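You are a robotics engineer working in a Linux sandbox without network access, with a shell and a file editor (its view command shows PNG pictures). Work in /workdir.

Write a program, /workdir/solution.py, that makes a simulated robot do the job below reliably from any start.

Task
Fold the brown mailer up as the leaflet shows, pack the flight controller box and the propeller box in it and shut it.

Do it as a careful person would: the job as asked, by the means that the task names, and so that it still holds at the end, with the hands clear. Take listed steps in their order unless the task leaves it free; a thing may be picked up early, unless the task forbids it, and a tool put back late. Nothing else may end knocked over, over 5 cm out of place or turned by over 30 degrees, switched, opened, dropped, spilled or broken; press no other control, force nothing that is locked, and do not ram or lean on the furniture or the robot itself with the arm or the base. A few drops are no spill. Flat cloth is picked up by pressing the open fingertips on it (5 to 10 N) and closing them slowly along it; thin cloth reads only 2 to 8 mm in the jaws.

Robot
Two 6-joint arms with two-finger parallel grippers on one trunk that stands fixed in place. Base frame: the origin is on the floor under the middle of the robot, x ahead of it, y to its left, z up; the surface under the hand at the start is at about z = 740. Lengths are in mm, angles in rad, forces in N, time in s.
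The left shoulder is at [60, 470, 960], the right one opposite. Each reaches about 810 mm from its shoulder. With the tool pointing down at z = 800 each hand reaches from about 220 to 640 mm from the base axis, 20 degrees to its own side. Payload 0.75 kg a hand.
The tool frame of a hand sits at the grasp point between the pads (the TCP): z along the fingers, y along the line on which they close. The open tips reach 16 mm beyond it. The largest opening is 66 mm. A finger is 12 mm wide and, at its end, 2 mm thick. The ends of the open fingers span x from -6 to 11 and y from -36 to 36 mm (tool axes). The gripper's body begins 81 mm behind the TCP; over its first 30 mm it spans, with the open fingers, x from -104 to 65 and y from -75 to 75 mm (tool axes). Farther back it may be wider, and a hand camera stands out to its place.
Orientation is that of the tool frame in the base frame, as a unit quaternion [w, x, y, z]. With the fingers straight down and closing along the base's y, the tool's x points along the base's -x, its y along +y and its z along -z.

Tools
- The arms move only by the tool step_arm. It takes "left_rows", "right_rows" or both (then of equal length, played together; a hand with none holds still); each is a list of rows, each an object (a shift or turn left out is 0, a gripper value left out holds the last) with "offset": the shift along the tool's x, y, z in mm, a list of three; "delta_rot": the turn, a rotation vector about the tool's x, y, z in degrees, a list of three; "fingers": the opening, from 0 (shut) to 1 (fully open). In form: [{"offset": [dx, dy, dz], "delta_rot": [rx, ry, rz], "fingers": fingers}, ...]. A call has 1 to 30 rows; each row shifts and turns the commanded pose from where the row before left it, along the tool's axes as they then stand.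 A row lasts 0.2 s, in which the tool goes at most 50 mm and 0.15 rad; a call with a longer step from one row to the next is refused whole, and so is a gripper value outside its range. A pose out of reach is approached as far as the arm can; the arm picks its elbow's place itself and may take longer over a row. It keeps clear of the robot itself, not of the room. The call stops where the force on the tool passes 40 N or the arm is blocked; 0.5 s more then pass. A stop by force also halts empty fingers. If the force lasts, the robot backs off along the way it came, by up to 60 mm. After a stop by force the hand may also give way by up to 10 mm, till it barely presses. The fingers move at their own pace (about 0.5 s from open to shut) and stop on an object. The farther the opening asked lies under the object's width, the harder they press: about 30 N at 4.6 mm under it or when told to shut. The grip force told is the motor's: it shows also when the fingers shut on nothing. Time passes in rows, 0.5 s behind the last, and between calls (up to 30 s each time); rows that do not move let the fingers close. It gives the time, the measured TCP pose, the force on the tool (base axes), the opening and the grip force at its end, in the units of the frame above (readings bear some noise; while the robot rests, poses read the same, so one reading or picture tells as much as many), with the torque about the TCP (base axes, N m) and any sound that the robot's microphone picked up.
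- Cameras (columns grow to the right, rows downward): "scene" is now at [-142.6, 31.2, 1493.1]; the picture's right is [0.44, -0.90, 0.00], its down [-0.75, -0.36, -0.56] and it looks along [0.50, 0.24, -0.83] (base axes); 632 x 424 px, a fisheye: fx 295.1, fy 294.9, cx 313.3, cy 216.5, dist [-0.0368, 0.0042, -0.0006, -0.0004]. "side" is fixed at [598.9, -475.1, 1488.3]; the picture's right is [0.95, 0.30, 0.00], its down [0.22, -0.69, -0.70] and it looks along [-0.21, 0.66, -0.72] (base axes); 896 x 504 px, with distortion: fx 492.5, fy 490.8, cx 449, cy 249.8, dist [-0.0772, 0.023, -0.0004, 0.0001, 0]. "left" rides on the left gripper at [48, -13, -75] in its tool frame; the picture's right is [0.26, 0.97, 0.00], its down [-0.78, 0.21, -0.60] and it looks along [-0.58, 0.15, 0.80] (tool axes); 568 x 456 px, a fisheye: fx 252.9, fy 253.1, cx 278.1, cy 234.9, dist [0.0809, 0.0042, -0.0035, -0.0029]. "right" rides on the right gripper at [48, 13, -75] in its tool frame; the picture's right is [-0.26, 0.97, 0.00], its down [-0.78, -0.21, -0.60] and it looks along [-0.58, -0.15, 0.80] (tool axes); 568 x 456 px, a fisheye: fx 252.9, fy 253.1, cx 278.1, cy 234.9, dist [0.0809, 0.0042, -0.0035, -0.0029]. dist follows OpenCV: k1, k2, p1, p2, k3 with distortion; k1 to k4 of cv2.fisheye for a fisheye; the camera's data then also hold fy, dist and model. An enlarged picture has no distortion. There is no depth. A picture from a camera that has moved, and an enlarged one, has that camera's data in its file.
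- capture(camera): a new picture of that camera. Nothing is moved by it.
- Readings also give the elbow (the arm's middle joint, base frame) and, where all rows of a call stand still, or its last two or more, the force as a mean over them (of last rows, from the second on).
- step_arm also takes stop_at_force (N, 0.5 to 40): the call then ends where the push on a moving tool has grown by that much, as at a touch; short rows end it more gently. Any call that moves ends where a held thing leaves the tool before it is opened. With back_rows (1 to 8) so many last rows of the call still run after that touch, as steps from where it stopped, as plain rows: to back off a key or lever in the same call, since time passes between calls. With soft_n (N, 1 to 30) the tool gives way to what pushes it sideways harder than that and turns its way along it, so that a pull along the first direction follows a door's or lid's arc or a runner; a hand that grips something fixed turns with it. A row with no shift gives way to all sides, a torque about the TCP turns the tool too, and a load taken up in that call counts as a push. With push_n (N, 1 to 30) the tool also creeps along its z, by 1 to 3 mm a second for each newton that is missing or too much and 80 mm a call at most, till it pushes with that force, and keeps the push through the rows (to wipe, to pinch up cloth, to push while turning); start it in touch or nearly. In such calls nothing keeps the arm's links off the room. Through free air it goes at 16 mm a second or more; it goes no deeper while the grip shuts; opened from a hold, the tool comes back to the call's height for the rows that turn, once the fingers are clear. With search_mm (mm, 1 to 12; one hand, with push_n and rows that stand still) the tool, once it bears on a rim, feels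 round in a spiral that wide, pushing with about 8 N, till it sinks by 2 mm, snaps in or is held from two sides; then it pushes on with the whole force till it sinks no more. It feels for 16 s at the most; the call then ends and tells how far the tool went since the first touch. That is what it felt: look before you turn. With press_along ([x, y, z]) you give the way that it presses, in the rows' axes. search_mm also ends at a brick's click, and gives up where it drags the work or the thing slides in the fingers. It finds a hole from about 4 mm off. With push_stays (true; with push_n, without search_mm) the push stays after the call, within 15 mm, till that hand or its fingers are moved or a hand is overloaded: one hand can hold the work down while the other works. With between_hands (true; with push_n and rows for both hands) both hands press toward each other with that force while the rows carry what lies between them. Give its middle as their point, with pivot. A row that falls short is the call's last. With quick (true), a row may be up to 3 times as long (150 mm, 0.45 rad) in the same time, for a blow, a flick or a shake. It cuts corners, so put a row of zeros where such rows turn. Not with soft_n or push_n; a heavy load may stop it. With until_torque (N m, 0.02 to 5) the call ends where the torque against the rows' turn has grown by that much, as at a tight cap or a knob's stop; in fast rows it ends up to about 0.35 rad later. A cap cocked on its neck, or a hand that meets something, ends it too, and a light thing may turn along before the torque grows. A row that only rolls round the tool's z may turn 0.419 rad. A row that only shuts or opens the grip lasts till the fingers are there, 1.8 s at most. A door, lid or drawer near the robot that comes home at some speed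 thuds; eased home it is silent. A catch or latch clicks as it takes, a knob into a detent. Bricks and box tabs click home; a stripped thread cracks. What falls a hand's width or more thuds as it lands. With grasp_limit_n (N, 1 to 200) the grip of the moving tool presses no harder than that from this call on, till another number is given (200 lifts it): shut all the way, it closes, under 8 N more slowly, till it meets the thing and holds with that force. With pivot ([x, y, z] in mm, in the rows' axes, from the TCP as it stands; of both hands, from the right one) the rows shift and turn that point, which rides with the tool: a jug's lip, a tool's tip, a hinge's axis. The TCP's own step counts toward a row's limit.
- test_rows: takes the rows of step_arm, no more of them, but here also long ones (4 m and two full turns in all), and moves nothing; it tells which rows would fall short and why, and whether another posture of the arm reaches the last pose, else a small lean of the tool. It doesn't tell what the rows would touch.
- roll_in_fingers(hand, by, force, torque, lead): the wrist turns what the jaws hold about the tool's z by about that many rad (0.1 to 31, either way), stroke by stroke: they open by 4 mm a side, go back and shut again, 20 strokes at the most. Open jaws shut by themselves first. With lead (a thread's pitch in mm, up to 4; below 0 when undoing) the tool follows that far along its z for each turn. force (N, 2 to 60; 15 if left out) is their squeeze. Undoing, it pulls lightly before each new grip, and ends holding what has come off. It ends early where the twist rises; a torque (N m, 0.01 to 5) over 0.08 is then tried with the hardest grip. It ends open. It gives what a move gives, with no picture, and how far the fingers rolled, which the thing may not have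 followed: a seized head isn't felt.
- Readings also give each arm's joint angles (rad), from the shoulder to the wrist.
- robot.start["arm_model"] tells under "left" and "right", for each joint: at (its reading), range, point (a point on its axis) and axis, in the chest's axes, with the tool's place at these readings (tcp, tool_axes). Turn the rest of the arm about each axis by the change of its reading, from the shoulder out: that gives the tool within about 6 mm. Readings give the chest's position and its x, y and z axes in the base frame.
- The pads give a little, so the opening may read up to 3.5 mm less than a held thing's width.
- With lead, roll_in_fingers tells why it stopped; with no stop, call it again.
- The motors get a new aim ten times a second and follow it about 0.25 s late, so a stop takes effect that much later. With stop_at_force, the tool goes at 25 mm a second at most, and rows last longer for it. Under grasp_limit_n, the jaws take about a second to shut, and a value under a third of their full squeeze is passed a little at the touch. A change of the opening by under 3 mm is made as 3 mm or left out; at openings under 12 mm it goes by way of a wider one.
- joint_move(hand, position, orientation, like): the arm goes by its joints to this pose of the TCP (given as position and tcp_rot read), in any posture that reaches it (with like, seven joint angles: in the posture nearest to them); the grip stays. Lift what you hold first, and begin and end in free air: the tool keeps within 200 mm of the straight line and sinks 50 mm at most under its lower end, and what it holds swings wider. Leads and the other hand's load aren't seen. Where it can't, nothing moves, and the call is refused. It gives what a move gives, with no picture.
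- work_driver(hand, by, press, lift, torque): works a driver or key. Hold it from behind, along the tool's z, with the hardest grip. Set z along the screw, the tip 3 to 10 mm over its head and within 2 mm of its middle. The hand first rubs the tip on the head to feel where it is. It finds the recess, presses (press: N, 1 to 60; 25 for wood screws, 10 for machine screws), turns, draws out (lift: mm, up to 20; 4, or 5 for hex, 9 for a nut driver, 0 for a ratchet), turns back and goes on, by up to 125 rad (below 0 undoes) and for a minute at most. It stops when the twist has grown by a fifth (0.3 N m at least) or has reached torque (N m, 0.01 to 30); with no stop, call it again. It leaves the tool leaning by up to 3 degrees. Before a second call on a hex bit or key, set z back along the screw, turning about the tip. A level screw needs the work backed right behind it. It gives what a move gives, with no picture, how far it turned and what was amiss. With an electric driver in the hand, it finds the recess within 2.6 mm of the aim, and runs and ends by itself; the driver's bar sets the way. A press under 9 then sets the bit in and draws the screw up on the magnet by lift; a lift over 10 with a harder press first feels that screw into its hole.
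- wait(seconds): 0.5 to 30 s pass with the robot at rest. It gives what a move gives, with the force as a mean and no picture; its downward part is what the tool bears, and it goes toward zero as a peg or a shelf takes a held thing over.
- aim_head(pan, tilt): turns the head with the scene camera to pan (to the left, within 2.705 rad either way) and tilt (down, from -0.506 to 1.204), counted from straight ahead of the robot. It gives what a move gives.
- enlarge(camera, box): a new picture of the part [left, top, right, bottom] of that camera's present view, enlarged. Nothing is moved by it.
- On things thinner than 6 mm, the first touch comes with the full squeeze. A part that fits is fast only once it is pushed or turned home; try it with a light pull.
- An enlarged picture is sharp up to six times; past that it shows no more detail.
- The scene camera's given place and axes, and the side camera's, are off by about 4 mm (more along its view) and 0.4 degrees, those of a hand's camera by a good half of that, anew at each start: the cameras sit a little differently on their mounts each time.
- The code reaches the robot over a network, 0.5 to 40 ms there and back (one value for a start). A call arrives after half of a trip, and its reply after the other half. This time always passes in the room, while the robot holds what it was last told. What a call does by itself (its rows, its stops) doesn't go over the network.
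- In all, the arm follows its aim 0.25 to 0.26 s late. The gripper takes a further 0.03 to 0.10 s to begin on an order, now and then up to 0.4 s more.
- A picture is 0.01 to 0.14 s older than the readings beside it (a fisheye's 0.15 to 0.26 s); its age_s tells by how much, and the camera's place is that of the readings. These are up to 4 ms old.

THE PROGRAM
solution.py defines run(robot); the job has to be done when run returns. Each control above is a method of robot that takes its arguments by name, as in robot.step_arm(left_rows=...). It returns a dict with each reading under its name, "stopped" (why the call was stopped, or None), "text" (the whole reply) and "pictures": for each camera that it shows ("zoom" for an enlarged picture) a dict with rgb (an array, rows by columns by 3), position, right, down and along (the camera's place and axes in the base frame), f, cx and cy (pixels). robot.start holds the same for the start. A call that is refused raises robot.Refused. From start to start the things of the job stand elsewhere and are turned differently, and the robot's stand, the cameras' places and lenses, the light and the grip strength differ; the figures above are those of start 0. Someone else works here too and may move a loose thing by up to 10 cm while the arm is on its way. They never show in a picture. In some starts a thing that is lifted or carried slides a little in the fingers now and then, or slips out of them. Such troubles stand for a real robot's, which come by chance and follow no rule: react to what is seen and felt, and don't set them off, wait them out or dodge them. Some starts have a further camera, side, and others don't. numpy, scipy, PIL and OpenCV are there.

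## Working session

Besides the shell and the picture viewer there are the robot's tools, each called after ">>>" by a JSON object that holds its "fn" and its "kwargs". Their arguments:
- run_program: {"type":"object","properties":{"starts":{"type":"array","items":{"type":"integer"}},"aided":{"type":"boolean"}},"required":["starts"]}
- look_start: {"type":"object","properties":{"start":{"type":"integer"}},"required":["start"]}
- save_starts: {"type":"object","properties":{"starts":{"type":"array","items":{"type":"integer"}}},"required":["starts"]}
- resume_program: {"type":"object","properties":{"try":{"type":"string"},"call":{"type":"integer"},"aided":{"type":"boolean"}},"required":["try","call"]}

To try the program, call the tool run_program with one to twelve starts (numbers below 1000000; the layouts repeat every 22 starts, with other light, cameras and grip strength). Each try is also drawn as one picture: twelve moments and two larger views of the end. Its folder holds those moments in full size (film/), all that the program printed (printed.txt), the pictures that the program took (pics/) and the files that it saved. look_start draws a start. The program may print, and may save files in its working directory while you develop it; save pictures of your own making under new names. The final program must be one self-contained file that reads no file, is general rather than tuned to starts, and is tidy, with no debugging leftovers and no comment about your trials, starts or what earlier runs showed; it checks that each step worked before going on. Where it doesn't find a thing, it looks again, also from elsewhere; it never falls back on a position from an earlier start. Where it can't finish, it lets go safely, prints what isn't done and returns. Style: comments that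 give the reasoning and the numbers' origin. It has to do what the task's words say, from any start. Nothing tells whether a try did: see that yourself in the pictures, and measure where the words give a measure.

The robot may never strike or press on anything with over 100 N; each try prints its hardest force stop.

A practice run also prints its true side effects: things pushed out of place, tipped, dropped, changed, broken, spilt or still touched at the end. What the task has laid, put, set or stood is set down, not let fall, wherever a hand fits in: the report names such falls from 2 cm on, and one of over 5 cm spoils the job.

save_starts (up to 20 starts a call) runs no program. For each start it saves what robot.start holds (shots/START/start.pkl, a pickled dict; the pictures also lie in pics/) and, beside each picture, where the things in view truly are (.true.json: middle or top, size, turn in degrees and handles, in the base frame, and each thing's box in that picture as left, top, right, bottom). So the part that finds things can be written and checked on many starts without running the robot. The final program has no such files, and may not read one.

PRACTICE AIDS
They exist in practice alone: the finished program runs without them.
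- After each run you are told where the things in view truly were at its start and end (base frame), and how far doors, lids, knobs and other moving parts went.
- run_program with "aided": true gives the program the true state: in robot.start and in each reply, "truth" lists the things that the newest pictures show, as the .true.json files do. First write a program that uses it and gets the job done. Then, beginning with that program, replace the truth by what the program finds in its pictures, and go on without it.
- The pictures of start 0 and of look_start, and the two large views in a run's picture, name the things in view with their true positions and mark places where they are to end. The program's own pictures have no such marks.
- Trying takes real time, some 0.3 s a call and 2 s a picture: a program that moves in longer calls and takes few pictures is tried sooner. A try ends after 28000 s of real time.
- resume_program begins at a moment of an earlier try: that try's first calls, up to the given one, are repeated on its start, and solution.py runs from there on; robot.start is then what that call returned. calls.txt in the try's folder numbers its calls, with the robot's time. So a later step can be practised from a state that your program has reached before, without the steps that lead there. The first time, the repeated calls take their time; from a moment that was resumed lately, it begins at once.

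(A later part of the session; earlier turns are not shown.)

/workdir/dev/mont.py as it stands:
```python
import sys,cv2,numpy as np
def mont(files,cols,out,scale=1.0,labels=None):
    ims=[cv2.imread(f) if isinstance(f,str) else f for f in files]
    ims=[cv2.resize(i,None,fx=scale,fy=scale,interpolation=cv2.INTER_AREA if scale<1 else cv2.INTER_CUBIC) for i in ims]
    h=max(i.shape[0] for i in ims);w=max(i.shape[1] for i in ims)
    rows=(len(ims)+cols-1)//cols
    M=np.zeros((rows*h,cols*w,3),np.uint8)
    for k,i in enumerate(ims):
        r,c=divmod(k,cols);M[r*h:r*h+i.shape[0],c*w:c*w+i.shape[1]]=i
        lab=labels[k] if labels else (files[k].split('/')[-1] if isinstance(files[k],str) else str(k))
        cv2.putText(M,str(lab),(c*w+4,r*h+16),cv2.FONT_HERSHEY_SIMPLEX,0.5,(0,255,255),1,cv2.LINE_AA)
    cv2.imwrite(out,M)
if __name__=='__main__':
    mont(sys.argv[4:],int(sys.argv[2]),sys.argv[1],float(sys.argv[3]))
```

```bash
cd /workdir; cat src/e_work.py src/f_fold.py
```

```text
# ---------------------------------------------------------------------------------------------
# Working on the mailer. Places are given in its frame and written for the right hand; the left
# hand mirrors them. A stance is (azimuth, lean, spin) as in attitude().
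# ---------------------------------------------------------------------------------------------
# Both hands reach all of the blank here, and it stays on the table and clear of the battery packs.
HOME = Mailer(372, 84, -90)
AWAY = (400, -50, 240), (-30, 10, -90)      # where a hand waits, out of the head camera's view
BESIDE = (235, 0, 120)                      # here a hand can turn any way without touching the standing lid
# Poses from which the hand cameras see the blank with all joints of the wrist turned differently.
SURVEY = (((150, 0, 120), (-30, 5, 0)), ((110, -10, 65), (-20, 35, 85)), ((130, 60, 90), (10, 30, 40)),
          ((120, 20, 75), (-70, 25, -90)), ((110, 40, 70), (15, 48, -100)), ((110, 90, 80), (-35, 25, -150)))
# Places on the blank, well inside a panel, where a fingertip can press.
PRESS_SPOTS = np.array([(side * x, y, 0.0) for side in (-1, 1) for x, y in (
    (125, -25), (125, 0), (125, 25), (192, 0), (60, 0), (0, -85), (60, -88), (0, 88), (60, 88), (0, 170), (50, 170))])


class Worker:
    def __init__(self, hands, eyes):
        self.hands, self.eyes = hands, eyes
        self.left, self.right = self.arms = hands.left, hands.right

    @property
    def mailer(self):
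        return self.eyes.mailer

    def at(self, arm, place, stance, gap=0.0, force=(0, 0, 0), finger=0, frame=None):
        """A waypoint. With finger = +1 or -1, place is that of the fingertip on that side of the tool's
        y axis, not of the middle between the two."""
        mirror = vec(arm.side, 1, 1)
        axes = attitude(*stance) if isinstance(stance, tuple) else stance
        place = np.array(place, float) - finger * axes[:, 1] * gap / 2
        axes = mirror[:, None] * axes * vec(1, arm.side, 1)
        return (frame or self.mailer).pose(place * mirror, axes, gap, np.array(force, float) * mirror)

    def tip(self, arm, finger=0):
        """Where the hand, or one fingertip, truly is, in the terms of at()."""
        place, axes = self.hands.where(arm)
        mirror = vec(arm.side, 1, 1)
        return self.mailer.local(place + finger * arm.side * axes[:, 1] * self.hands.gap(arm) / 2) * mirror

    def go(self, arm, path, step=32.0, free=False):
        return self.hands.move({arm: path}, step, trim=[arm] if free else [])

    def stance_now(self, arm):
        """The tool axes that the hand was last told, in the terms of at()."""
        return vec(arm.side, 1, 1)[:, None] * (self.mailer.axes.T @ arm.true_pose(arm.q)[1]) * vec(1, arm.side, 1)

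    def leave(self, arm, *places):
        """Draw the hand back by way of these places to its own side, without turning it."""
        axes, gap = self.stance_now(arm), self.hands.gap(arm)
        self.go(arm, [self.at(arm, place, axes, gap) for place in (*places, BESIDE)], 24, free=True)

    def come(self, arm, stance, gap, *places):
        """Turn the hand while it is beside the mailer, then bring it in by way of these places."""
        self.go(arm, [self.at(arm, place, stance, gap) for place in (BESIDE, *places)], 28, free=True)

    def go_away(self, *arms):
        self.hands.move({arm: [self.at(arm, *AWAY, OPEN, frame=HOME)] for arm in arms}, trim=arms)

    def survey(self):
        """Find the blank and calibrate both arms on it."""
        for _ in range(3):
            self.go_away(*self.arms)
            if not self.eyes.find_blank():
                continue
            views = [self.eyes.head_view(self.mailer.origin + self.mailer.axes @ vec(0, 70, 0), 250)]
            for place, stance in SURVEY:
                self.hands.move({arm: [self.at(arm, place, stance, OPEN, frame=HOME)] for arm in self.arms},
                                trim=self.arms)
                self.hands.wait(0.6)        # the arm settles, and a picture is up to 0.26 s old
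                views += [self.eyes.hand_view(arm) for arm in self.arms]
            if self.eyes.calibrate(views):
                return
        raise Trouble("the flat mailer was not found")

    def align(self):
        """Slide the blank to HOME, by 90 mm and 30 degrees at a time. Rubber grips card better than card
        grips the table, so the blank follows two fingertips that press on it far apart."""
        stances = {arm: attitude(-120 * arm.side, 28, 180) for arm in self.arms}
        for _ in range(9):
            self.go_away(*self.arms)
            self.eyes.look()
            start = self.mailer
            shift, swing = HOME.origin - start.origin, wrap(HOME.heading - start.heading)
            trace("align", shift, swing)
            if np.linalg.norm(shift) < 8 and abs(swing) < 2.5:
                return
            shift, swing = shift * min(1, 90 / np.linalg.norm(shift)), np.clip(swing, -30, 30)

            def carried(spot, share):
                return start.origin + share * shift + spot @ about(Z, start.heading + share * swing).T

            halfway = carried(PRESS_SPOTS, 0.5)
            spots = {arm: PRESS_SPOTS[np.argmin(np.linalg.norm(halfway - wish, axis=1))]
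                     for arm, wish in ((self.left, vec(385, 245, TABLE)), (self.right, vec(385, -35, TABLE)))}

            def poses(share, height, lead=dict.fromkeys(self.arms, 0), rows=1):
                return {arm: [Pose(carried(spots[arm], share) + height * Z + lead[arm], stances[arm], 0)] * rows
                        for arm in self.arms}

            self.hands.move(poses(0, 60))
            self.hands.move(poses(0, 10), 16, trim=self.arms)
            self.hands.move(poses(0, 10, rows=7), push_n=6)
            self.hands.move(poses(0.5, 10), 4, push_n=6)
            self.hands.move(poses(1, 10), 4, push_n=6)
            # The soft arms trail by up to 25 mm. They make that up, and are eased before they lift.
            lag = {arm: (carried(spots[arm], 1) - self.hands.where(arm)[0]) * vec(1, 1, 0) for arm in self.arms}
            trace("lag", list(lag.values()))
            self.hands.move(poses(1, 10, lag, rows=2), 4, push_n=6)
            self.hands.move(poses(1, 10), 8, push_n=6)
            self.hands.move(poses(1, 80), 12, trim=self.arms)
        raise Trouble("the flat mailer does not slide into reach")

    def hold(self, arm, x, y, stance, gap=0, newtons=18):
        """Press the card down with the fingertips, which hover 10 mm over the spot."""
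        self.go(arm, [self.at(arm, (x, y, CARD + 1), stance, gap, (0, 0, -8))], 5)
        touch = self.tip(arm)
        trace("hold", touch)
        if abs(touch[2] - CARD - 1) > 5:
            raise Trouble("the holding hand did not come down on the card")
        self.go(arm, [self.at(arm, touch, stance, gap, -newtons * Z)])


PRYING = (0, 11, -90)                       # the lean keeps the inner finger off the card
CREASE_MOMENT = 0.95                        # N mm per mm of length that a crease takes while it is folded


class Folder(Worker):
    """The folding steps. A crease springs back by four tenths of the angle that it was bent to, so
    walls and ears are folded nearly flat for a few seconds and then stand square by themselves."""

    def pry(self, arm, crease, reach, degrees, attempt):
        """Raise a flat panel, which ends `reach` mm beyond its crease. No finger gets under
        it, so the outer fingertip stands on the table, pushes against the panel's edge and takes it along by
        friction. Too light a foot climbs the edge, too heavy a one sticks to the table: attempts differ."""
        down, push = ((3, 7), (5, 9), (2, 6), (7, 11))[attempt % 4]

        def pose(radius, angle, force, lift=0.0):
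            return self.at(arm, crease + radius * (X * cos(angle) + Z * sin(angle)) + lift * Z, PRYING, 50, force, -1)

        self.go(arm, [pose(reach + 8, 0, 0 * Z, 40), pose(reach + 8, 0, 0 * Z, 11)], 16, free=True)
        self.go(arm, [pose(reach + 8, 0, -4 * Z)], 4)
        crease = vec(crease[0], crease[1], self.tip(arm, -1)[2])
        self.go(arm, [pose(reach + 8, 0, -down * Z - 2 * X), pose(reach, 0, -down * Z - push * X)], 3)
        trace("edge", crease[2], self.tip(arm, -1) - reach * X - crease)
        radius = self.tip(arm, -1)[0] - crease[0]
        self.go(arm, [pose(radius, a, Z - np.interp(degrees - a, (-6, 12), (0, 5)) * (X * cos(a) + Z * sin(a)))
                      for a in (0, 3, *np.linspace(8, degrees, 8))], 7)
        self.go(arm, [pose(reach + 22, a, 0 * Z) for a in (degrees - 5, 25)], 16, free=True)

    def raise_wall(self, wall, attempt=0):
        """The left hand folds the front or the back wall over while the right one holds the blank.
        One fingertip keeps the blank from turning only if it stands roughly in line with the push."""
        arm, holder, end, low = self.left, self.right, 1 if wall == "back" else -1, (0, 60, -90)
        if wall == "back":
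            # The lid goes on from this wall, so the hand turns along and keeps it between its fingers.
            stances = {0: low, 25: (3, 71, -68), 60: (9, 77, -28), 100: (33, 63, 28), 130: (55, 49, 50), 165: (60, 47, 51)}
            holding, way_in, near, far = (-72, 39, 42), [(170, -20, 80), (50, -15, 45)], (70, 145), (20, -20)
            handle, crease, reach = "left wing", vec(WING_X, 176, 0), WING_END - WING_X
        else:
            stances = {0: low, 30: (-12, 64, -125), 60: (-22, 58, -158), 125: (-25, 56, -160), 160: (-26, 51, -161)}
            holding, way_in, near, far = (-86, 20, 94), [(170, 5, 100), (45, 5, 90)], (38, 2), (38, 34)
            handle, crease, reach = "left front ear", vec(EAR_X, -76, 0), EAR_END - EAR_X

        def behind(angle, x, radius, load):
            """The lower finger behind the wall. Past 134 degrees the ears' roots bear on the base."""
            along, inward = vec(0, end * cos(angle), sin(angle)), vec(0, -end * sin(angle), cos(angle))
            place = vec(x, end * WALL_Y, 0) + radius * along + np.interp(angle, (0, 45), (2, -2)) * inward
            gap = OPEN if wall == "back" else np.interp(angle, (100, 130), (OPEN, 30))
            force = CREASE_MOMENT * 180 / radius * inward - np.interp(angle, (125, 158), (0, 13)) * Z
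            return self.at(arm, place, blend(angle, stances), gap, load * force, finger=-1)

        def swing(start, stop, x, loads, radius=53):
            count = int(abs(stop - start) / 9) + 2
            self.go(arm, [behind(angle, x, radius, load) for angle, load
                          in zip(np.linspace(start, stop, count), np.linspace(*loads, count))], 12)

        def step_back():
            self.go(holder, [self.at(holder, (*spot, 16), holding, span) for spot in (near, far)], 16, free=True)
            self.hold(holder, *far, holding, span)

        span = 0 if wall == "back" else 56
        self.come(holder, holding, span, *way_in, (*near, 13))
        self.hold(holder, *near, holding, span)
        self.come(arm, PRYING, 50)
        for attempt in range(5):
            self.pry(arm, crease, reach, 50, attempt)
            self.go(arm, [self.at(arm, (180, crease[1], 40), PRYING, 50, finger=-1)], 20, free=True)
            self.eyes.look({handle: 15})
            if self.mailer.angles[handle] > 10:
                break
        else:
            raise Trouble(f"the {wall} wall cannot be pried off the table")
        # The lower finger slips under the pried panel like a spatula. It would wedge under the wall, so
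        # it first lifts the wall by that panel, and goes further in once the wall stays ajar.
        if wall == "back":
            step_back()
            self.go(arm, [self.at(arm, (160, 180, 14), low, OPEN, finger=-1)], 20, free=True)
            self.go(arm, [self.at(arm, (x, 180, z), low, OPEN, finger=-1) for x, z in ((145, 5), (108, 5), (92, 7), (74, 13))], 8)
            check("in")
            swing(8, 96, 74, (1, 1), 123)
            check("96")
            swing(85, 40, 78, (0.5, 0), 123)
            self.go(arm, [behind(36, 165, 123, 0), behind(36, 165, 53, 0), behind(36, 66, 53, 0)], 16, free=True)
            check("behind")
            swing(45, 110, 66, (0.6, 1))
        else:
            self.go(arm, [self.at(arm, (160, -100, 14), low, OPEN, finger=-1)], 20, free=True)
            self.go(arm, [self.at(arm, place, low, OPEN, finger=-1)
                          for place in ((150, -100, 5), (125, -104, 5), (100, -107, 6), (76, -108, 7))], 8)
            swing(10, 80, 79, (1, 1))
            check("75")
            swing(70, 20, 82, (0.5, 0))
            # The pried ear would dig into the card beside the base like a pawl, so it is bent back flat.
            self.go(arm, [behind(*spot, 0) for spot in ((15, 170, 53), (80, 170, 42), (80, 130, 42))], 16, free=True)
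            self.go(arm, [behind(angle, 130, 38, -0.4) for angle in (60, 45, 30, 15, 6, 6)], 8)
            check("flat")
            self.go(arm, [behind(*spot, 0) for spot in ((35, 140, 40), (35, 170, 45), (8, 170, 53))], 16, free=True)
            self.go(arm, [behind(8, 110, 53, 0), behind(12, 66, 53, 0)], 10, free=True)
            check("under")
            step_back()
            swing(20, 110, 66, (0.6, 1))
        check('110')
        swing(115, 158, 66, (1, 1))
        self.hands.wait(10)
        check("158")
        swing(150, 75, 66, (0.7, 0))
        self.go(arm, [behind(70, 190, 53, 0)])
        self.leave(arm)
        self.leave(holder, (*far, 13), *way_in[::-1])
        self.eyes.look({wall: 88, handle: 1} | ({"lid": -10} if wall == "back" else {"right front ear": -5}))

    def fold_back_wall(self):
        self.raise_wall("back")

    def fold_front_wall(self):
        self.raise_wall("front")

    def fold_ear(self, arm, wall):
        """Shut fingers come in low from the side and take the ear round until it nearly meets its wall."""
        end = 1 if wall == "back" else -1
        stances = {"back": {20: (8, 56, -22), 95: (-3, 51, -19), 170: (-20, 55, -33)},
                   "front": {20: (-8, 56, -35), 95: (0, 51, -25), 170: (21, 55, -19)}}[wall]
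        height = 22                         # low down, where the wall gives least
        root = vec(EAR_X, end * (WALL_Y + height / np.tan(np.radians(self.mailer.angles[wall]))), height)

        def pose(angle, radius=42, load=0, lift=0):
            along, inward = vec(cos(angle), -end * sin(angle), 0), vec(-sin(angle), -end * cos(angle), 0)
            place = root + radius * along + np.interp(angle, (90, 150), (-4, 0)) * inward + lift * Z
            return self.at(arm, place, blend(angle, stances), 0, load * CREASE_MOMENT * 58 / radius * inward)

        self.go(arm, [pose(10, 72, lift=20), pose(-25, 72, lift=14), pose(-48, 66, lift=8), pose(-48, lift=6)], 20, free=True)
        self.go(arm, [pose(angle, load=1) for angle in range(-30, 171, 10)], 10)
        self.hands.wait(1)
        self.go(arm, [pose(angle) for angle in (150, 130, 110, 90, 70)] + [pose(40, 60), pose(25, 72, lift=20)], 14)

    def fold_ears(self):
        for arm in self.arms:
            holder, beside = self.hands.other(arm), (0, 20, -90)
            self.come(holder, beside, 0, (180, 0, 35), (140, 0, 13))
            self.hold(holder, 140, 0, beside, newtons=20)
            self.come(arm, (8, 56, -22), 0, (190, 50, 50))
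            self.fold_ear(arm, "back")
            self.fold_ear(arm, "front")
            self.leave(arm)
            if arm is self.right:
                self.stand_walls(arm)
            self.leave(holder, (143, 0, 15), (180, 0, 35))
        self.eyes.look({"front": 86, "back": 86} | {f"{side} {end} ear": 92 for side in ("left", "right") for end in ("front", "back")})

    def stand_walls(self, arm):
        """A worked crease stays anywhere within 17 degrees, and folding the ears has pushed the walls to
        the outer end of that range. There the ears would stand in the way of the side walls' tops."""
        def pose(place, stance):
            return self.at(arm, place, stance, 0, force=(0, 0, 0))

        stance = (18, 56, -20)
        self.come(arm, stance, 0, (165, 135, 105))
        lid = self.mailer.angles["lid"]
        self.go(arm, [pose(vec(120, WALL_Y + 3, 0) + HEIGHT * vec(0, cos(a), sin(a)) + 66 * vec(0, cos(a + lid), sin(a + lid)), stance)
                      for a in (54, 70, 82, 91, 91, 80)] + [pose((165, 85, 125), stance)], 10)
        self.leave(arm)
        self.come(arm, PRYING, 0, (110, -92, 90))
        self.go(arm, [pose((60, y, z), PRYING) for y, z in ((-92, 80), (-92, 48), (-59, 48), (-59, 48), (-72, 48), (-75, 90))], 10)
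        self.leave(arm, (150, -60, 110))

    def roll_side(self, arm, attempt=0):
        """Raise the outer wall, roll the inner one over the ears and pinch the two together."""
        holder, holding = self.hands.other(arm), (0, 8, 55)
        stances = {65: (8, 50, -90), 110: (8, 45, -90), 150: (3, 35, -90), 180: (-25, 21, -90), 210: (-66, 21, -89),
                   240: (-82, 22, -88), 270: (-86, 22, -85)}
        clicks = self.hands.clicks
        self.come(holder, holding, 0, (170, -15, 100), (40, -15, 90), (40, -10, 13))
        self.hold(holder, 40, -10, holding, newtons=17)
        self.come(arm, PRYING, 50)
        self.pry(arm, vec((TOP_X + INNER_X) / 2, 0, 0), INNER_END - (TOP_X + INNER_X) / 2, 62, attempt)

        def pose(angle, finger, radius=42, load=1):
            """A fingertip behind the inner wall, which has turned by this angle in all."""
            outer, stance = np.clip(angle - 35, 0, 90), blend(angle, stances)
            place = vec(SIDE_X, 0, CARD / 2)
            for length, toward in ((HEIGHT, outer), (INNER_X - TOP_X, (outer + angle) / 2), (radius, angle), (2, angle - 90)):
                place += length * vec(cos(toward), 0, sin(toward))
            force = load * (1.2 if outer < 90 else CREASE_MOMENT * 108 / radius) * vec(-sin(angle), 0, cos(angle))
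            behind_wall = (place[0] - SIDE_X - np.interp(angle, (150, 180), (16, 3))) / attitude(*stance)[0, 1]
            return self.at(arm, place, stance, OPEN if angle < 150 else min(OPEN, behind_wall), force, finger)

        # The outer finger slips under the pried wall and lifts the whole side.
        self.go(arm, [pose(8, -1, 85, 0)], 20, free=True)
        self.go(arm, [pose(8, -1, 52, 0)] + [pose(angle, -1) for angle in range(16, 127, 10)], 9)
        self.go(arm, [pose(angle, -1, 42, 0) for angle in (105, 85, 65, 48)] + [pose(40, -1, 95, 0)], 16)
        # Now the inner finger rolls it, while the outer one keeps the outer wall from springing back.
        self.go(arm, [self.at(arm, (x, 0, z), stances[65], OPEN, finger=1) for x, z in ((235, 130), (235, 80), (200, 78))], 20, free=True)
        self.go(arm, [pose(angle, 1) for angle in range(70, 181, 10)], 10)
        self.go(arm, [pose(angle, 1, np.interp(angle, (180, 230), (42, 50))) for angle in range(190, 231, 10)], 6)
        self.go(arm, [pose(angle, 1, np.interp(angle, (230, 265), (50, 35))) for angle in range(235, 266, 5)], 3)
        check("265")

        def pinch(height, gap, push=0):
            return self.at(arm, (EAR_X, 0, height), stances[270], gap, -push * Z)

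        for push in (14, 18, 22):
            self.hands.move({arm: [pinch(33, 0)] * 5}, grasp_limit_n=30)
            self.hands.move({arm: [pinch(33, 0), pinch(28, 0, push - 2), pinch(16, 0, push)]}, 3, grasp_limit_n=push / 2 + 2)
            check("down")
            self.hands.move({arm: [pinch(20, 0), pinch(20, 24), pinch(20, 24)]}, grasp_limit_n=30)
            if self.hands.clicks >= clicks + 2:
                break
            self.go(arm, [pinch(33, 18)], 8)
        self.leave(arm, (EAR_X, -10, 90), (150, -20, 110))
        self.leave(holder, (40, -10, 15), (40, -15, 90), (170, -15, 100))
        self.mailer.angles |= {f"{arm.name} {part}": angle for part, angle in
                               (("outer", 90), ("top", 80), ("inner", 100), ("front ear", 90), ("back ear", 90))}
        self.mailer.angles |= {"front": 88, "back": 88}
        self.eyes.look()

    def roll_left(self):
        self.roll_side(self.left)

    def roll_right(self):
        self.roll_side(self.right)
```

```bash
cd /workdir; cat dev/h.py; cat dev/b.sh dev/l.sh dev/r.sh; cat dev/plan.py; cat dev/p9.py dev/p10.py
```

```text
# ---- dev harness ----
import threading, os, pickle, time, traceback, builtins
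np.set_printoptions(precision=1, suppress=True, linewidth=200)
def trace(*a):
    with open('log.txt','a') as f: builtins.print(*[round(float(x),2) if isinstance(x,(float,np.floating)) else x for x in a],file=f)
SHORT={'front wall':'front','back wall':'back','outer wall':'outer','wall top':'top','inner wall':'inner','lid wing':'wing','tuck flap':'flap','lid flap':'flap'}
def ab(n): return ''.join(w[0] for w in n.split()).upper() if ' ' in n else n
class Proxy:
    def __init__(s,r,n): s.r=r;s.n=n;s.start=r.start;s.Refused=r.Refused;s.things=[];s.t=0
    def __getattr__(s,name):
        f=getattr(s.r,name)
        def call(**k):
            s.n+=1;r=f(**k);t=r.get('truth');s.t=r.get('time_s',s.t)
            if t and r.get('pictures'): s.things=t['things'] if isinstance(t,dict) else t
            if r.get('stopped'): trace('  STOP call',s.n,r['stopped'])
            if name=='step_arm' and any(w in r.get('text','') for w in('short','reach','meet','could not')): trace('  SHORT call',s.n,[l[:300] for l in r['text'].split('\n') if any(w in l for w in('short','reach','meet','could not'))])
            if 'click' in r.get('text','') or 'thud' in r.get('text',''): trace('  SOUND call',s.n,[l for l in r['text'].split('\n') if 'click' in l or 'thud' in l])
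            return r
        return call
    def truth(s):
        ang={};M=None;other={}
        for x in s.things:
            n=x['name']
            if n=='brown mailer': M=x
            elif 'now' in x and n.startswith('brown'):
                n=n[13:]
                for a,b in SHORT.items(): n=n.replace(a,b)
                ang[n]=x['now']
            elif n.endswith(' box'): other[n]=x
        return M,ang,other
class Dev:
    def __init__(s,robot,watch,state=None):
        global check,D
        t=threading.Timer(watch,lambda:os._exit(3));t.daemon=True;t.start();D=s;s.k=0;s.t0=time.time()
        st=pickle.load(open(state,'rb')) if state else None
        s.r=Proxy(robot,st['n'] if st else 0);check=s.check;s.side='side' in robot.start.get('pictures',{}) or bool(st and st['side'])
        s.H=Hands.__new__(Hands)
        if st:
            s.H.robot,s.H.reading,s.H.clicks=s.r,st['reading'],0
            for h in('left','right'):
                a=Arm.__new__(Arm);a.__dict__.update(st[h]);setattr(s.H,h,a)
            s.E=Eyes.__new__(Eyes);s.E.__dict__.update(st['eyes']);s.E.hands,s.E.robot=s.H,s.r;s.E.mailer=Mailer(*st['mailer']);s.E.wide=View(st['wide'])
            if 'shades' not in st['eyes']:
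                s.E.wide.locate(s.E.setup);w,k=(im[95:190,60:250] for im in warmth_map(s.E.wide));s.E.shades=np.percentile(w[k],[25,93]);s.E.mailer.angles=dict.fromkeys(CREASES,0.)
        else:
            s.H=Hands(s.r);s.E=Eyes(s.H)
        if st: s.E.mailer.angles={c:a if abs(a)>2.5 or c in('lid',) and st['mailer'][3]['back']>5 else 0. for c,a in s.E.mailer.angles.items()}
        s.F=WORKER(s.H,s.E)
    def stage(s,name):
        m=s.E.mailer
        pickle.dump(dict(n=s.r.n,reading=s.H.reading,left=s.H.left.__dict__,right=s.H.right.__dict__,side=s.side,wide=s.E.wide.picture,mailer=(*m.origin[:2],m.heading,m.angles),
            eyes={k:v for k,v in s.E.__dict__.items() if k not in('hands','robot','mailer','wide')}),open(f'st_{name}.pkl','wb'))
        trace(f'== stage {name} call {s.r.n} t{s.r.t:.0f} real {time.time()-s.t0:.0f}')
    def check(s,tag,half=190,z=40,side=False):
        v=s.E.head_view(s.E.mailer.origin+s.E.mailer.axes@vec(0,20,z),half);M,ang,other=s.r.truth();ims=[v.picture['rgb']]
        if side and s.side:
            if not hasattr(s,'sv'): s.sv=s.r.capture(camera='side')['pictures']['side']
            w=View(s.sv);w.locate(np.zeros(30));p=s.E.mailer.origin+z*Z;c=w.project(p);k=half*s.sv['f']/np.linalg.norm(p-w.place)
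            ims.append(s.r.enlarge(camera='side',box=[int(x) for x in np.r_[np.clip(c-k,0,[896,504]),np.clip(c+k,0,[896,504])]])['pictures']['zoom']['rgb'])
            M2,a2,o2=s.r.truth();M=M or M2;ang=a2|ang;other=o2|other
        for im in ims:
            im=cv2.resize(np.ascontiguousarray(im[...,::-1]),(420,420),interpolation=cv2.INTER_AREA);cv2.putText(im,tag,(4,16),0,.55,(0,255,255),1,cv2.LINE_AA);cv2.imwrite(f'chk{s.k:03d}.png',im);s.k+=1
        pickle.dump(dict(pic=v.picture,setup=s.E.setup,shades=s.E.shades,est=(*s.E.mailer.origin[:2],s.E.mailer.heading,s.E.mailer.angles),M=M,ang=ang,other=other,tag=tag,reading={k:x for k,x in s.H.reading.items() if k!='truth'}),open(f'obs{s.r.n:04d}.pkl','wb'))
        s.ang=ang;s.M=M
        trace(f'[{tag}]',M and f"M{M['centre']} y{M['yaw']} t{M['tilt']}",' '.join(f'{ab(n)}={a:.0f}' for n,a in ang.items() if abs(a)>1.5),s.tips())
    def tips(s):
        out=''
        for a in s.F.arms:
            p=s.F.tip(a);want=s.E.mailer.local(a.true_pose(a.q)[0])*vec(a.side,1,1)
            if p[0]<300: out+=f" | {a.name[0]} {p.round(0)} e{(p-want).round(0)} F{(s.E.mailer.axes.T@np.array(s.H.reading[a.name+'_contact_force'])*vec(a.side,1,1)).round(0)} g{s.H.gap(a):.0f}"
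        return out.replace('.','').replace('  ',' ')
    def do(s,*steps):
        try:
            for f in steps:
                (getattr(s.F,f) if isinstance(f,str) else f)();s.stage(f if isinstance(f,str) else f.__name__)
        except Exception:
            trace(traceback.format_exc(limit=-4));s.check('ERR')

def probe(arm,*poses):
    rows=[];p0,r0=arm.command
    for P in poses:
        q=arm.joints_for(P.place,P.axes)
        if q is None: return 'no IK'
        p,r=arm.chain(q)[:2];rows.append({'offset':(r0.T@(p-TIP*r[:,2]-p0+TIP*r0[:,2])).tolist(),'delta_rot':np.degrees(rotvec_of(r0.T@r)).tolist()});p0,r0=p,r
    return D.r.r.test_rows(**{arm.name+'_rows':rows})['text']

def angle(name):
    v=D.E.head_view(D.E.mailer.origin+D.E.mailer.axes@(PANELS[name].pivot*1.3+vec(0,PANELS[name].outline[:,1].mean(),0)),60);return D.r.truth()[1].get(name)
#!/bin/bash
# dev build: b.sh 'body of run'
cd /workdir; (cat src/[a-y]_*.py dev/h.py; echo; cat ${2:-/dev/null}; echo "WORKER = [c for c in list(globals().values()) if isinstance(c, type) and issubclass(c, Worker)][-1]"; echo "def run(robot):"; echo "    $1") > solution.py; python3 -m py_compile solution.py && date
#!/bin/bash
# l.sh RUN [from-pattern] : logs of all starts of a run
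for d in /workdir/runs/$1_*; do echo "--- $(basename $d)"; sed -n "/${2:-.}/,\$p" $d/log.txt | grep -v '^  File\|^    \|^Traceback\|^$\|^lag' | cut -c1-${3:-250}; done; date
#!/bin/bash
# r.sh run cols scale [first count] : montage of check pictures + log
cd /workdir/runs/$1*; f=$(ls chk*.png 2>/dev/null| tail -n +${4:-1} | head -${5:-99}); [ -n "$f" ] && python3 - $2 $3 $f <<'P'
import sys;sys.path.insert(0,'/workdir/dev')
from mont import mont
mont(sys.argv[3:],int(sys.argv[1]),'/workdir/view/a.png',float(sys.argv[2]),labels=[' ']*99)
P
[ -z "$4" ] && cat log.txt; date
"""static clearance of a gripper pose, and search for stances"""
from ts import *
from ts import S
from scipy.spatial import ConvexHull
import cv2
A=np.array;X,Y,Z=np.eye(3)
def grid(o,step=6):
    lo,hi=o.min(0),o.max(0);g=np.stack(np.meshgrid(np.arange(lo[0],hi[0],step*2),np.arange(lo[1],hi[1],step*2)),-1).reshape(-1,2)
    g=[p for p in g if cv2.pointPolygonTest(o.astype(np.float32),tuple(map(float,p)),False)>0]
    for a,b in zip(o,np.roll(o,-1,0)): g+=list(np.linspace(a,b,int(np.linalg.norm(b-a)/step)+2))
    return np.c_[A(g),np.full(len(g),1.4)]
PTS={n:grid(p.outline) for n,p in S.PANELS.items()}
def cloud(M):
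    fr=M.panel_frames();return np.vstack([PTS[n]@fr[n][0].T+fr[n][1] for n in PTS])
def boxes(sg): return A([[[-24,-76,-115],[14,76,-90]],[[-42,-30,-150],[20,30,-115]],[[-118,-21,-156],[-63,21,-112]],[[-70,-12,-150],[-40,12,-130]],[[36,13*sg-14,-112],[65,13*sg+14,-85]],[[-30,-30,-246],[30,30,-150]]],float)
FV=A([(x,y,z) for z,xs,ys in((-14,(-10,8),(1.5,7)),(-58,(-28,21),(6,27)),(-69,(-32,24),(7.5,28)),(-92,(-24,14),(7.5,28))) for x in xs for y in ys],float)
FE=np.unique(ConvexHull(FV).equations.round(4),axis=0)
def corners(sg): return A([[b[i,0],b[j,1],b[k,2]] for b in boxes(sg) for i in(0,1) for j in(0,1) for k in(0,1)])
COR={s:corners(s) for s in(-1,1)};BOX={s:boxes(s) for s in(-1,1)}
def hand_points(arm,pose):
    P=[np.stack(np.meshgrid(*[np.linspace(b[0,i],b[1,i],int((b[1,i]-b[0,i])/18)+2) for i in range(3)]),-1).reshape(-1,3) for b in BOX[arm.side]]
    for t in(-1,1): P.append((FV+[0,pose.gap/2,0])*[1,t,1]);P.append(A([[0,t*pose.gap/2,0]]))
    return np.vstack(P)@pose.axes.T+pose.place
def clear(arm,pose,pts):
    """joint margin, body clearance, finger shaft clearance"""
    q=arm.solve(pose.place,pose.axes)
    if q is None: return -1,-50,-50,None
    jm=min((q-S.JOINT_RANGE[:,0]).min(),((S.JOINT_RANGE[:,1]-q)*A([1,3,1,1,1,1])).min())
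    L=(pts-pose.place)@pose.axes;L=L[(np.abs(L[:,1])<105)&(L[:,2]<5)&(L[:,0]<95)];B=BOX[arm.side]
    body=30;fing=30
    if len(L):
        d=np.maximum(B[None,:,0]-L[:,None],L[:,None]-B[None,:,1]);body=(np.linalg.norm(np.maximum(d,0),axis=2)+np.minimum(d.max(2),0)).min()
        K=L.copy();K[:,1]=np.abs(K[:,1])-pose.gap/2;fing=(K@FE[:,:3].T+FE[:,3]).max(1).min()
    C=COR[arm.side]@pose.axes.T+pose.place
    body=min(body,(C[:,2]-743-16*((C[:,1]<-160)|(C[:,1]>400))).min(),np.maximum(C[:,0]-185,C[:,2]-860).min())
    W=pose.place-216*pose.axes[:,2];body=min(body,max(W[0]-208,W[2]-960))
    return jm,body,fing,q
def search(F,arm,items,gap=0,finger=0,other=None,fixed=False,n=1500,seed=0,fw=4,show=4,x0=None):
    """items: (place, angles); the stance runs linearly from first to last"""
    M=F.mailer;clouds=[]
    for p,ang in items:
        c=cloud(S.Mailer(M.origin[0],M.origin[1],M.heading,ang))
        clouds.append(c if other is None else np.vstack([c,hand_points(F.hands.other(arm),other)]))
    T=np.linspace(0,1,len(items))
    def ev(x,v=False,cut=-1e9):
        sc=[]
        for t,(p,_),c in zip(T,items,clouds):
            st=tuple(x[:3]+(0 if fixed else t)*x[3:]);jm,b,f,q=clear(arm,F.at(arm,p,st,gap,finger=finger),c);sc.append(min(jm*100,b,f*fw+4,25))
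            if v: print('     ',np.round(st),'jm %.2f body %.0f finger %.1f'%(jm,b,f),None if q is None else np.array2string(q,precision=2))
            if sc[-1]<cut: return sc[-1]
        return min(sc)+.05*np.mean(sc)-.004*np.abs(x[3:]).sum()*(not fixed)
    rng=np.random.default_rng(seed);pop=[]
    for i in range(n):
        x=np.r_[rng.uniform([-180,0,-180],[180,85,180]),rng.normal(size=3)*[30,15,30]] if x0 is None else A(x0)+rng.normal(size=6)*12
        pop.append((ev(x,cut=-25),x))
    pop.sort(key=lambda a:-a[0]);out=[]
    for s,x in pop[:show*2]:
        s=ev(x)
        for i in range(260):
            y=x+rng.normal(size=6)*(14 if i<100 else 4)*(rng.random(6)<.5);e=ev(y,cut=s-2)
            if e>s: s,x=e,y
        out.append((s,x))
    out.sort(key=lambda a:-a[0])
    for s,x in out[:show]: print('  score %.1f'%s,np.round(x[:3]),'' if fixed else np.round(x[:3]+x[3:]))
    ev(out[0][1],True);return out[0][1]
def view(F,arm,items,stances,gap=0,finger=0,other=None):
    M=F.mailer
    for t,(p,ang) in zip(np.linspace(0,1,len(items)),items):
        c=cloud(S.Mailer(M.origin[0],M.origin[1],M.heading,ang))
        if other is not None: c=np.vstack([c,hand_points(F.hands.other(arm),other)])
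        st=tuple(A(stances[0])*(1-t)+A(stances[-1])*t);jm,b,f,q=clear(arm,F.at(arm,p,st,gap,finger=finger),c)
        print('     ',np.round(p),np.round(st),'jm %.2f body %.0f finger %.1f'%(jm,b,f),None if q is None else np.array2string(q,precision=2))
def optimise(F,arms,items,keys,gap=0,finger=0,iters=1200,fw=4,seed=0,other=None,cap=20,verbose=True):
    """items: (key value, place, angles[, gap]); keys: {key value: stance}"""
    M=F.mailer;cl={}
    for arm in arms:
        cl[arm]=[cloud(S.Mailer(M.origin[0],M.origin[1],M.heading,it[2])) for it in items]
        if other is not None: cl[arm]=[np.vstack([c,hand_points(F.hands.other(arm),F.at(F.hands.other(arm),*other))]) for c in cl[arm]]
    K=list(keys)
    def ev(x,v=False,cut=-1e9):
        tab=dict(zip(K,map(tuple,x)));tot=0;rows=[]
        for arm in arms:
            q0=None
            for i,(it,c) in enumerate(zip(items,cl[arm])):
                st=S.blend(it[0],tab);jm,b,f,q=clear(arm,F.at(arm,it[1],st,it[3] if len(it)>3 else gap,finger=finger),c)
                s=min(jm*70,b,f*fw+8,cap);tot-=np.exp(min(-s/5,20))+.0001*(q0 is not None and q is not None and 60*np.sum((q-q0)**2)+1e5*(np.abs(q-q0).max()>2));q0=q
                if v:
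                    if arm is arms[0]: rows.append(f'   {it[0]:.0f} {np.round(it[1])} {np.round(st)}')
                    rows[i]+=f' | {arm.name[0]} jm{jm:.2f} b{b:.0f} f{f:.0f}'+('' if q is None else f' q3 {q[3]:.1f} q5 {q[5]:.1f}')
                if tot<cut: return tot
        if v: print('\n'.join(rows).replace('. ',' ').replace('.]',']'))
        return tot
    rng=np.random.default_rng(seed);x=A(list(keys.values()),float);s=ev(x)
    for i in range(iters):
        y=x.copy();k=rng.integers(len(K));d=rng.normal(size=3)*[12,5,12]*rng.choice([.3,1])
        y[k:k+rng.integers(1,3)]+=d;e=ev(y,cut=s)
        if e>s: s,x=e,y
    print('cost %.2f'%-s,{k:tuple(int(round(u)) for u in v) for k,v in zip(K,x)})
    if verbose: ev(x,True)
from plan import *
r,H,F=setup(pose=(374,80,-92))
L,R=H.left,H.right
u=lambda a:A([0,-S.sin(a),S.cos(a)])
HI=A([0,56.5,64.3])
def state(**k):
    a={'back':88,'front':88}
    for sd in('left','right'):
        a|={f'{sd} outer':90,f'{sd} top':80,f'{sd} inner':100}
        for e in('front','back'): a[f'{sd} {e} ear']=90
    return a|{n.replace('_',' '):v for n,v in k.items()}
def grip(th,ph,al,s,x=55,rho=38):
    z=-(S.cos(al)*X+S.sin(al)*u(th+ph));y=s*u(th+ph+90);return HI+109.6*u(th)+rho*u(th+ph)+x*X,A([np.cross(y,z),y,z]).T
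if __name__=='__main__':
  for s in(1,-1):
   for al in(0,15):
    print('s',s,'al',al)
    for th,ph,w in((-18,0,0),(0,0,0),(-10,60,0),(-18,100,0),(-18,128,0),(-18,72,95),(0,72,95),(30,75,95),(55,75,95)):
        p,ax=grip(th,ph,al,s);out=f'  {th} {ph} {np.round(p)} D405 {np.round(-ax[:,0],1)}'
        for arm in(L,R):
            c=cloud(S.Mailer(374,80,-92,state(lid=th,flap=0 if ph==0 else 0,left_wing=w,right_wing=w)))
            M=S.Mailer(374,80,-92,state(lid=th,flap=ph,left_wing=w,right_wing=w));fr=M.panel_frames();c=np.vstack([PTS[n]@fr[n][0].T+fr[n][1] for n in PTS if n!='flap'])
            jm,b,f,q=clear(arm,F.at(arm,p,ax,3),c);out+=f' | {arm.name[0]} jm{jm:.2f} b{b:.0f} f{f:.0f} {np.round(q[3:],1)}'
        print(out)
from p9 import *
items=[]
for w in range(-30,171,20):
    along=A([S.cos(w),-S.sin(w),0]);inw=A([-S.sin(w),-S.cos(w),0])
    p=A([82.3,56.5,64.3+62])+42*along+np.interp(w,(90,150),(-4,0))*inw
    items.append((w,p,state(lid=0,flap=72,left_wing=max(w,-5),right_wing=max(w,-5))))
optimise(F,[L,R],items,{20:(22,85,-68),95:(0,85,-90),170:(-14,88,-104)},iters=1)
for br in((40,22,-90),(20,25,-90),(60,15,-90)):
  print('brace',br);view(F,L,[(A([0,63,36]),state(lid=t,flap=90,left_wing=92,right_wing=92)) for t in(15,60)],[br],gap=60)
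items=[]
for th,ph in((15,70),(25,70),(35,90),(45,110),(55,118),(66,118)):
    p=HI+109.6*u(th)+32*u(th+ph)-2*u(th+ph+90)
    items.append((th,p,state(lid=th,flap=ph,left_wing=92,right_wing=92)))
for f in(1,-1):
  optimise(F,[R],items,{25:(-55,28,0),66:(-62,24,0)},iters=1,gap=66,finger=f,other=((0,63,36),(40,22,-90),60))
```

```bash
cd /workdir; ls runs | tail -12; ls runs/043_start7; cat runs/043_start7/log.txt | cut -c1-260; ls view pics | head -50; cat dev/ts.py
```

```text
038_start7
039_start7
040_start0
040_start22
040_start29
040_start7
041_start0
041_start22
041_start29
041_start7
042_start7
043_start7
calls.txt
chk000.png
chk001.png
chk002.png
chk003.png
chk004.png
chk005.png
chk006.png
chk007.png
chk008.png
chk009.png
chk010.png
chk011.png
chk012.png
chk013.png
film
film.png
log.txt
obs0178.pkl
obs0182.pkl
obs0184.pkl
obs0186.pkl
obs0188.pkl
obs0190.pkl
obs0193.pkl
obs0212.pkl
obs0214.pkl
obs0216.pkl
obs0218.pkl
obs0220.pkl
obs0222.pkl
obs0225.pkl
pics
printed.txt
solution.py
st_roll_left.pkl
st_roll_right.pkl
hold [ 41.4 -12.9   2.2]
edge 0.44 [-1.8 -2.   0. ]
[230] M[376.0, 73.0, 741.0] y-94.0 t0 LI=54 LO=89 LT=89 LFE=94 LBE=89 RFE=95 front=88 RBE=73 back=84 LW=18  | l [78 5 29] e[3 4 1] F[ 2 -2 4] g43 | r [ 42 -13  2] e[ 0 -0 -0] F[-2 2 18] g0
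  STOP call 179 stopped in row 7 (left hand): the held thing left the tool; the commanded pose is now the measured one
[265] M[376.0, 73.0, 741.0] y-94.0 t0 LI=110 LO=90 LT=69 LFE=90 LBE=90 RFE=95 front=88 RBE=73 back=84 LW=18  | l [91 2 29] e[ 2 2 -1] F[-5 2 -4] g15 | r [ 42 -14  2] e[ 1 -1 0] F[-3 1 11] g0
[pinch] M[375.0, 73.0, 742.0] y-94.0 t0 LI=108 LO=90 LT=72 LFE=90 LBE=90 RFE=95 front=88 RBE=73 back=84 LW=18  | l [89 2 33] e[-1 2 -0] F[ 0 0 -1] g9 | r [ 42 -14  2] e[ 1 -1 0] F[-2 0 14] g0
  SOUND call 185 ['heard: click, click']
[down] M[375.0, 73.0, 741.0] y-94.0 t0 LI=100 LO=90 LFE=90 LT=80 LBE=90 RFE=95 front=88 RBE=73 back=87 LW=18  | l [89 3 22] e[-1 3 6] F[ 2 1 17] g10 | r [ 42 -14  2] e[ 1 -1 0] F[-2 -1 13] g0
[firm] M[375.0, 73.0, 741.0] y-94.0 t0 LI=100 LO=90 LFE=90 LT=80 LBE=90 RFE=95 front=88 RBE=73 back=87 LW=18  | l [89 3 22] e[-1 3 6] F[ 3 1 18] g9 | r [ 42 -14  2] e[ 1 -1 0] F[-2 0 12] g0
[open] M[375.0, 73.0, 741.0] y-94.0 t0 LI=100 LO=90 LT=80 LFE=90 LBE=90 RFE=95 front=88 RBE=73 back=88 LW=18  | l [86 4 25] e[-4 4 5] F[ 1 0 -3] g30 | r [ 42 -14  2] e[ 1 -1 0] F[-2 1 13] g0
[rolled] M[374.0, 72.0, 741.0] y-94.0 t0 LW=18 LT=80 LO=90 RBE=73 LI=100 LFE=90  | l [233  1 122] e[ 0 -1 -0] F[-3 3 -2] g30 | r [232  3 128] e[0 0 0] F[-3 3 -1] g0
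look 0.73 [372.3  77.7] -93.75 front=86 back=90 lid=-20 LFE=95 LBE=92 LO=89 LT=132 LI=89 LW=18 RFE=96 RBE=73
== stage roll_left call 194 t414 real 98
hold [ 41.4 -12.8   3.9]
edge -0.34 [-2.3 -7.6 -0.2]
[230] M[375.0, 74.0, 741.0] y-93.0 t0 RI=46 RO=89 RT=98 RFE=90 RBE=90 LI=100 LFE=90 LO=90 front=88 LT=80 LBE=90 back=87  | l [ 42 -12  4] e[ 1 1 -0] F[-2 1 19] g0 | r [77 3 27] e[ 2 2 -1] F[ 5 -2 3] g43
[265] M[374.0, 73.0, 742.0] y-94.0 t0 RI=98 RO=89 RT=74 RFE=89 RBE=89 LI=100 LFE=90 LO=90 front=88 LT=80 LBE=90 back=87  | l [ 41 -13  4] e[-0 -0 -0] F[-4 1 18] g0 | r [86 0 28] e[-3 -0 -2] F[-13  4 -6] g15
[pinch] M[373.0, 73.0, 742.0] y-94.0 t0 RI=104 RO=90 RT=71 RFE=90 RBE=90 LI=100 LFE=90 LO=90 front=88 LT=80 LBE=90 back=87  | l [ 41 -13  4] e[-1 -1 -0] F[-1 -0 20] g0 | r [87 -2 30] e[-3 -2 -3] F[-4 1 -7] g13
[down] M[373.0, 73.0, 741.0] y-94.0 t0 RI=104 RO=90 RFE=90 RT=71 RBE=90 LI=100 LFE=90 LO=90 front=88 LT=80 LBE=90 back=87  | l [ 41 -13  3] e[-1 -1 -0] F[-3 2 19] g0 | r [87 -3 17] e[-3 -3 1] F[-5 2 15] g14
[firm] M[373.0, 73.0, 741.0] y-94.0 t0 RO=90 RI=107 RFE=90 RT=73 RBE=90 LI=100 LFE=90 LO=90 front=88 LT=80 LBE=90 back=87  | l [ 41 -13  3] e[-1 -1 -0] F[-2 -0 20] g0 | r [89 -3 15] e[-1 -3 -1] F[-2 0 15] g9
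[open] M[373.0, 73.0, 741.0] y-94.0 t0 RI=109 RO=90 RFE=90 RT=70 RBE=90 LI=100 LFE=90 LO=90 front=88 LT=80 LBE=90 back=87  | l [ 41 -13  4] e[-1 -1 -0] F[-2 0 19] g0 | r [88 -1 20] e[-2 -1 0] F[-2 0 -3] g30
[rolled] M[373.0, 73.0, 741.0] y-94.0 t0 LW=18 LT=80 RT=70 LO=90 RO=90 LI=100 LFE=90 LBE=90 RI=109  | l [233 -1 118] e[0 0 0] F[-1 3 -1] g0 | r [235 -1 120] e[ 1 -0 0] F[-3 1 -2] g30
look 0.56 [370.5  79. ] -94.2 front=87 back=89 lid=-20 LFE=96 LBE=92 LO=90 LT=135 LI=89 LW=17 RFE=93 RBE=75 RO=90 RT=115 RI=71
== stage roll_right call 226 t480 real 211
pics:

view:
a.png
b.png
s.png
"""helpers for stand-in runs"""
import types,time,sys,glob;sys.path.insert(0,'/workdir/dev')
import numpy as np;np.set_printoptions(precision=1,suppress=True)
S=types.ModuleType('S')
for fn in sorted(glob.glob('/workdir/src/[a-y]_*.py')): exec(compile(open(fn).read(),fn,'exec'),S.__dict__)
from sim import Sim
S.ab=lambda n:''.join(w[0] for w in n.split()).upper() if ' ' in n else n
class Eyes:
    def __init__(s,r): s.r=r;s.look()
    def look(s,*a,**k): s.mailer=s.r.mailer();return s.mailer
    look_at_blank=look
def setup(views=((-60,35),),quiet=False,**kw):
    r=Sim(S,**kw);H=S.Hands(r);F=[c for c in S.__dict__.values() if isinstance(c,type) and issubclass(c,S.Worker)][-1](H,Eyes(r))
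    def check(tag):
        r.report(tag)
        for v in views: r.view=v;r.snap(tag)
    S.check=check;S.trace=(lambda *a:None) if quiet else (lambda *a:print('   ',*a))
    return r,H,F
def attempt(r,*steps,cols=4):
    t=time.time()
    try:
        for s in steps: s()
    except Exception as e:
        import traceback;traceback.print_exc(limit=-3);S.check('ERR')
    r.save(cols=cols);print('real',round(time.time()-t,1),'calls',r.ncall)
```

```bash
cd /workdir; dev/r.sh 043 3 1.0 1 9
```

```text
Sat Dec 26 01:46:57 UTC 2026
```

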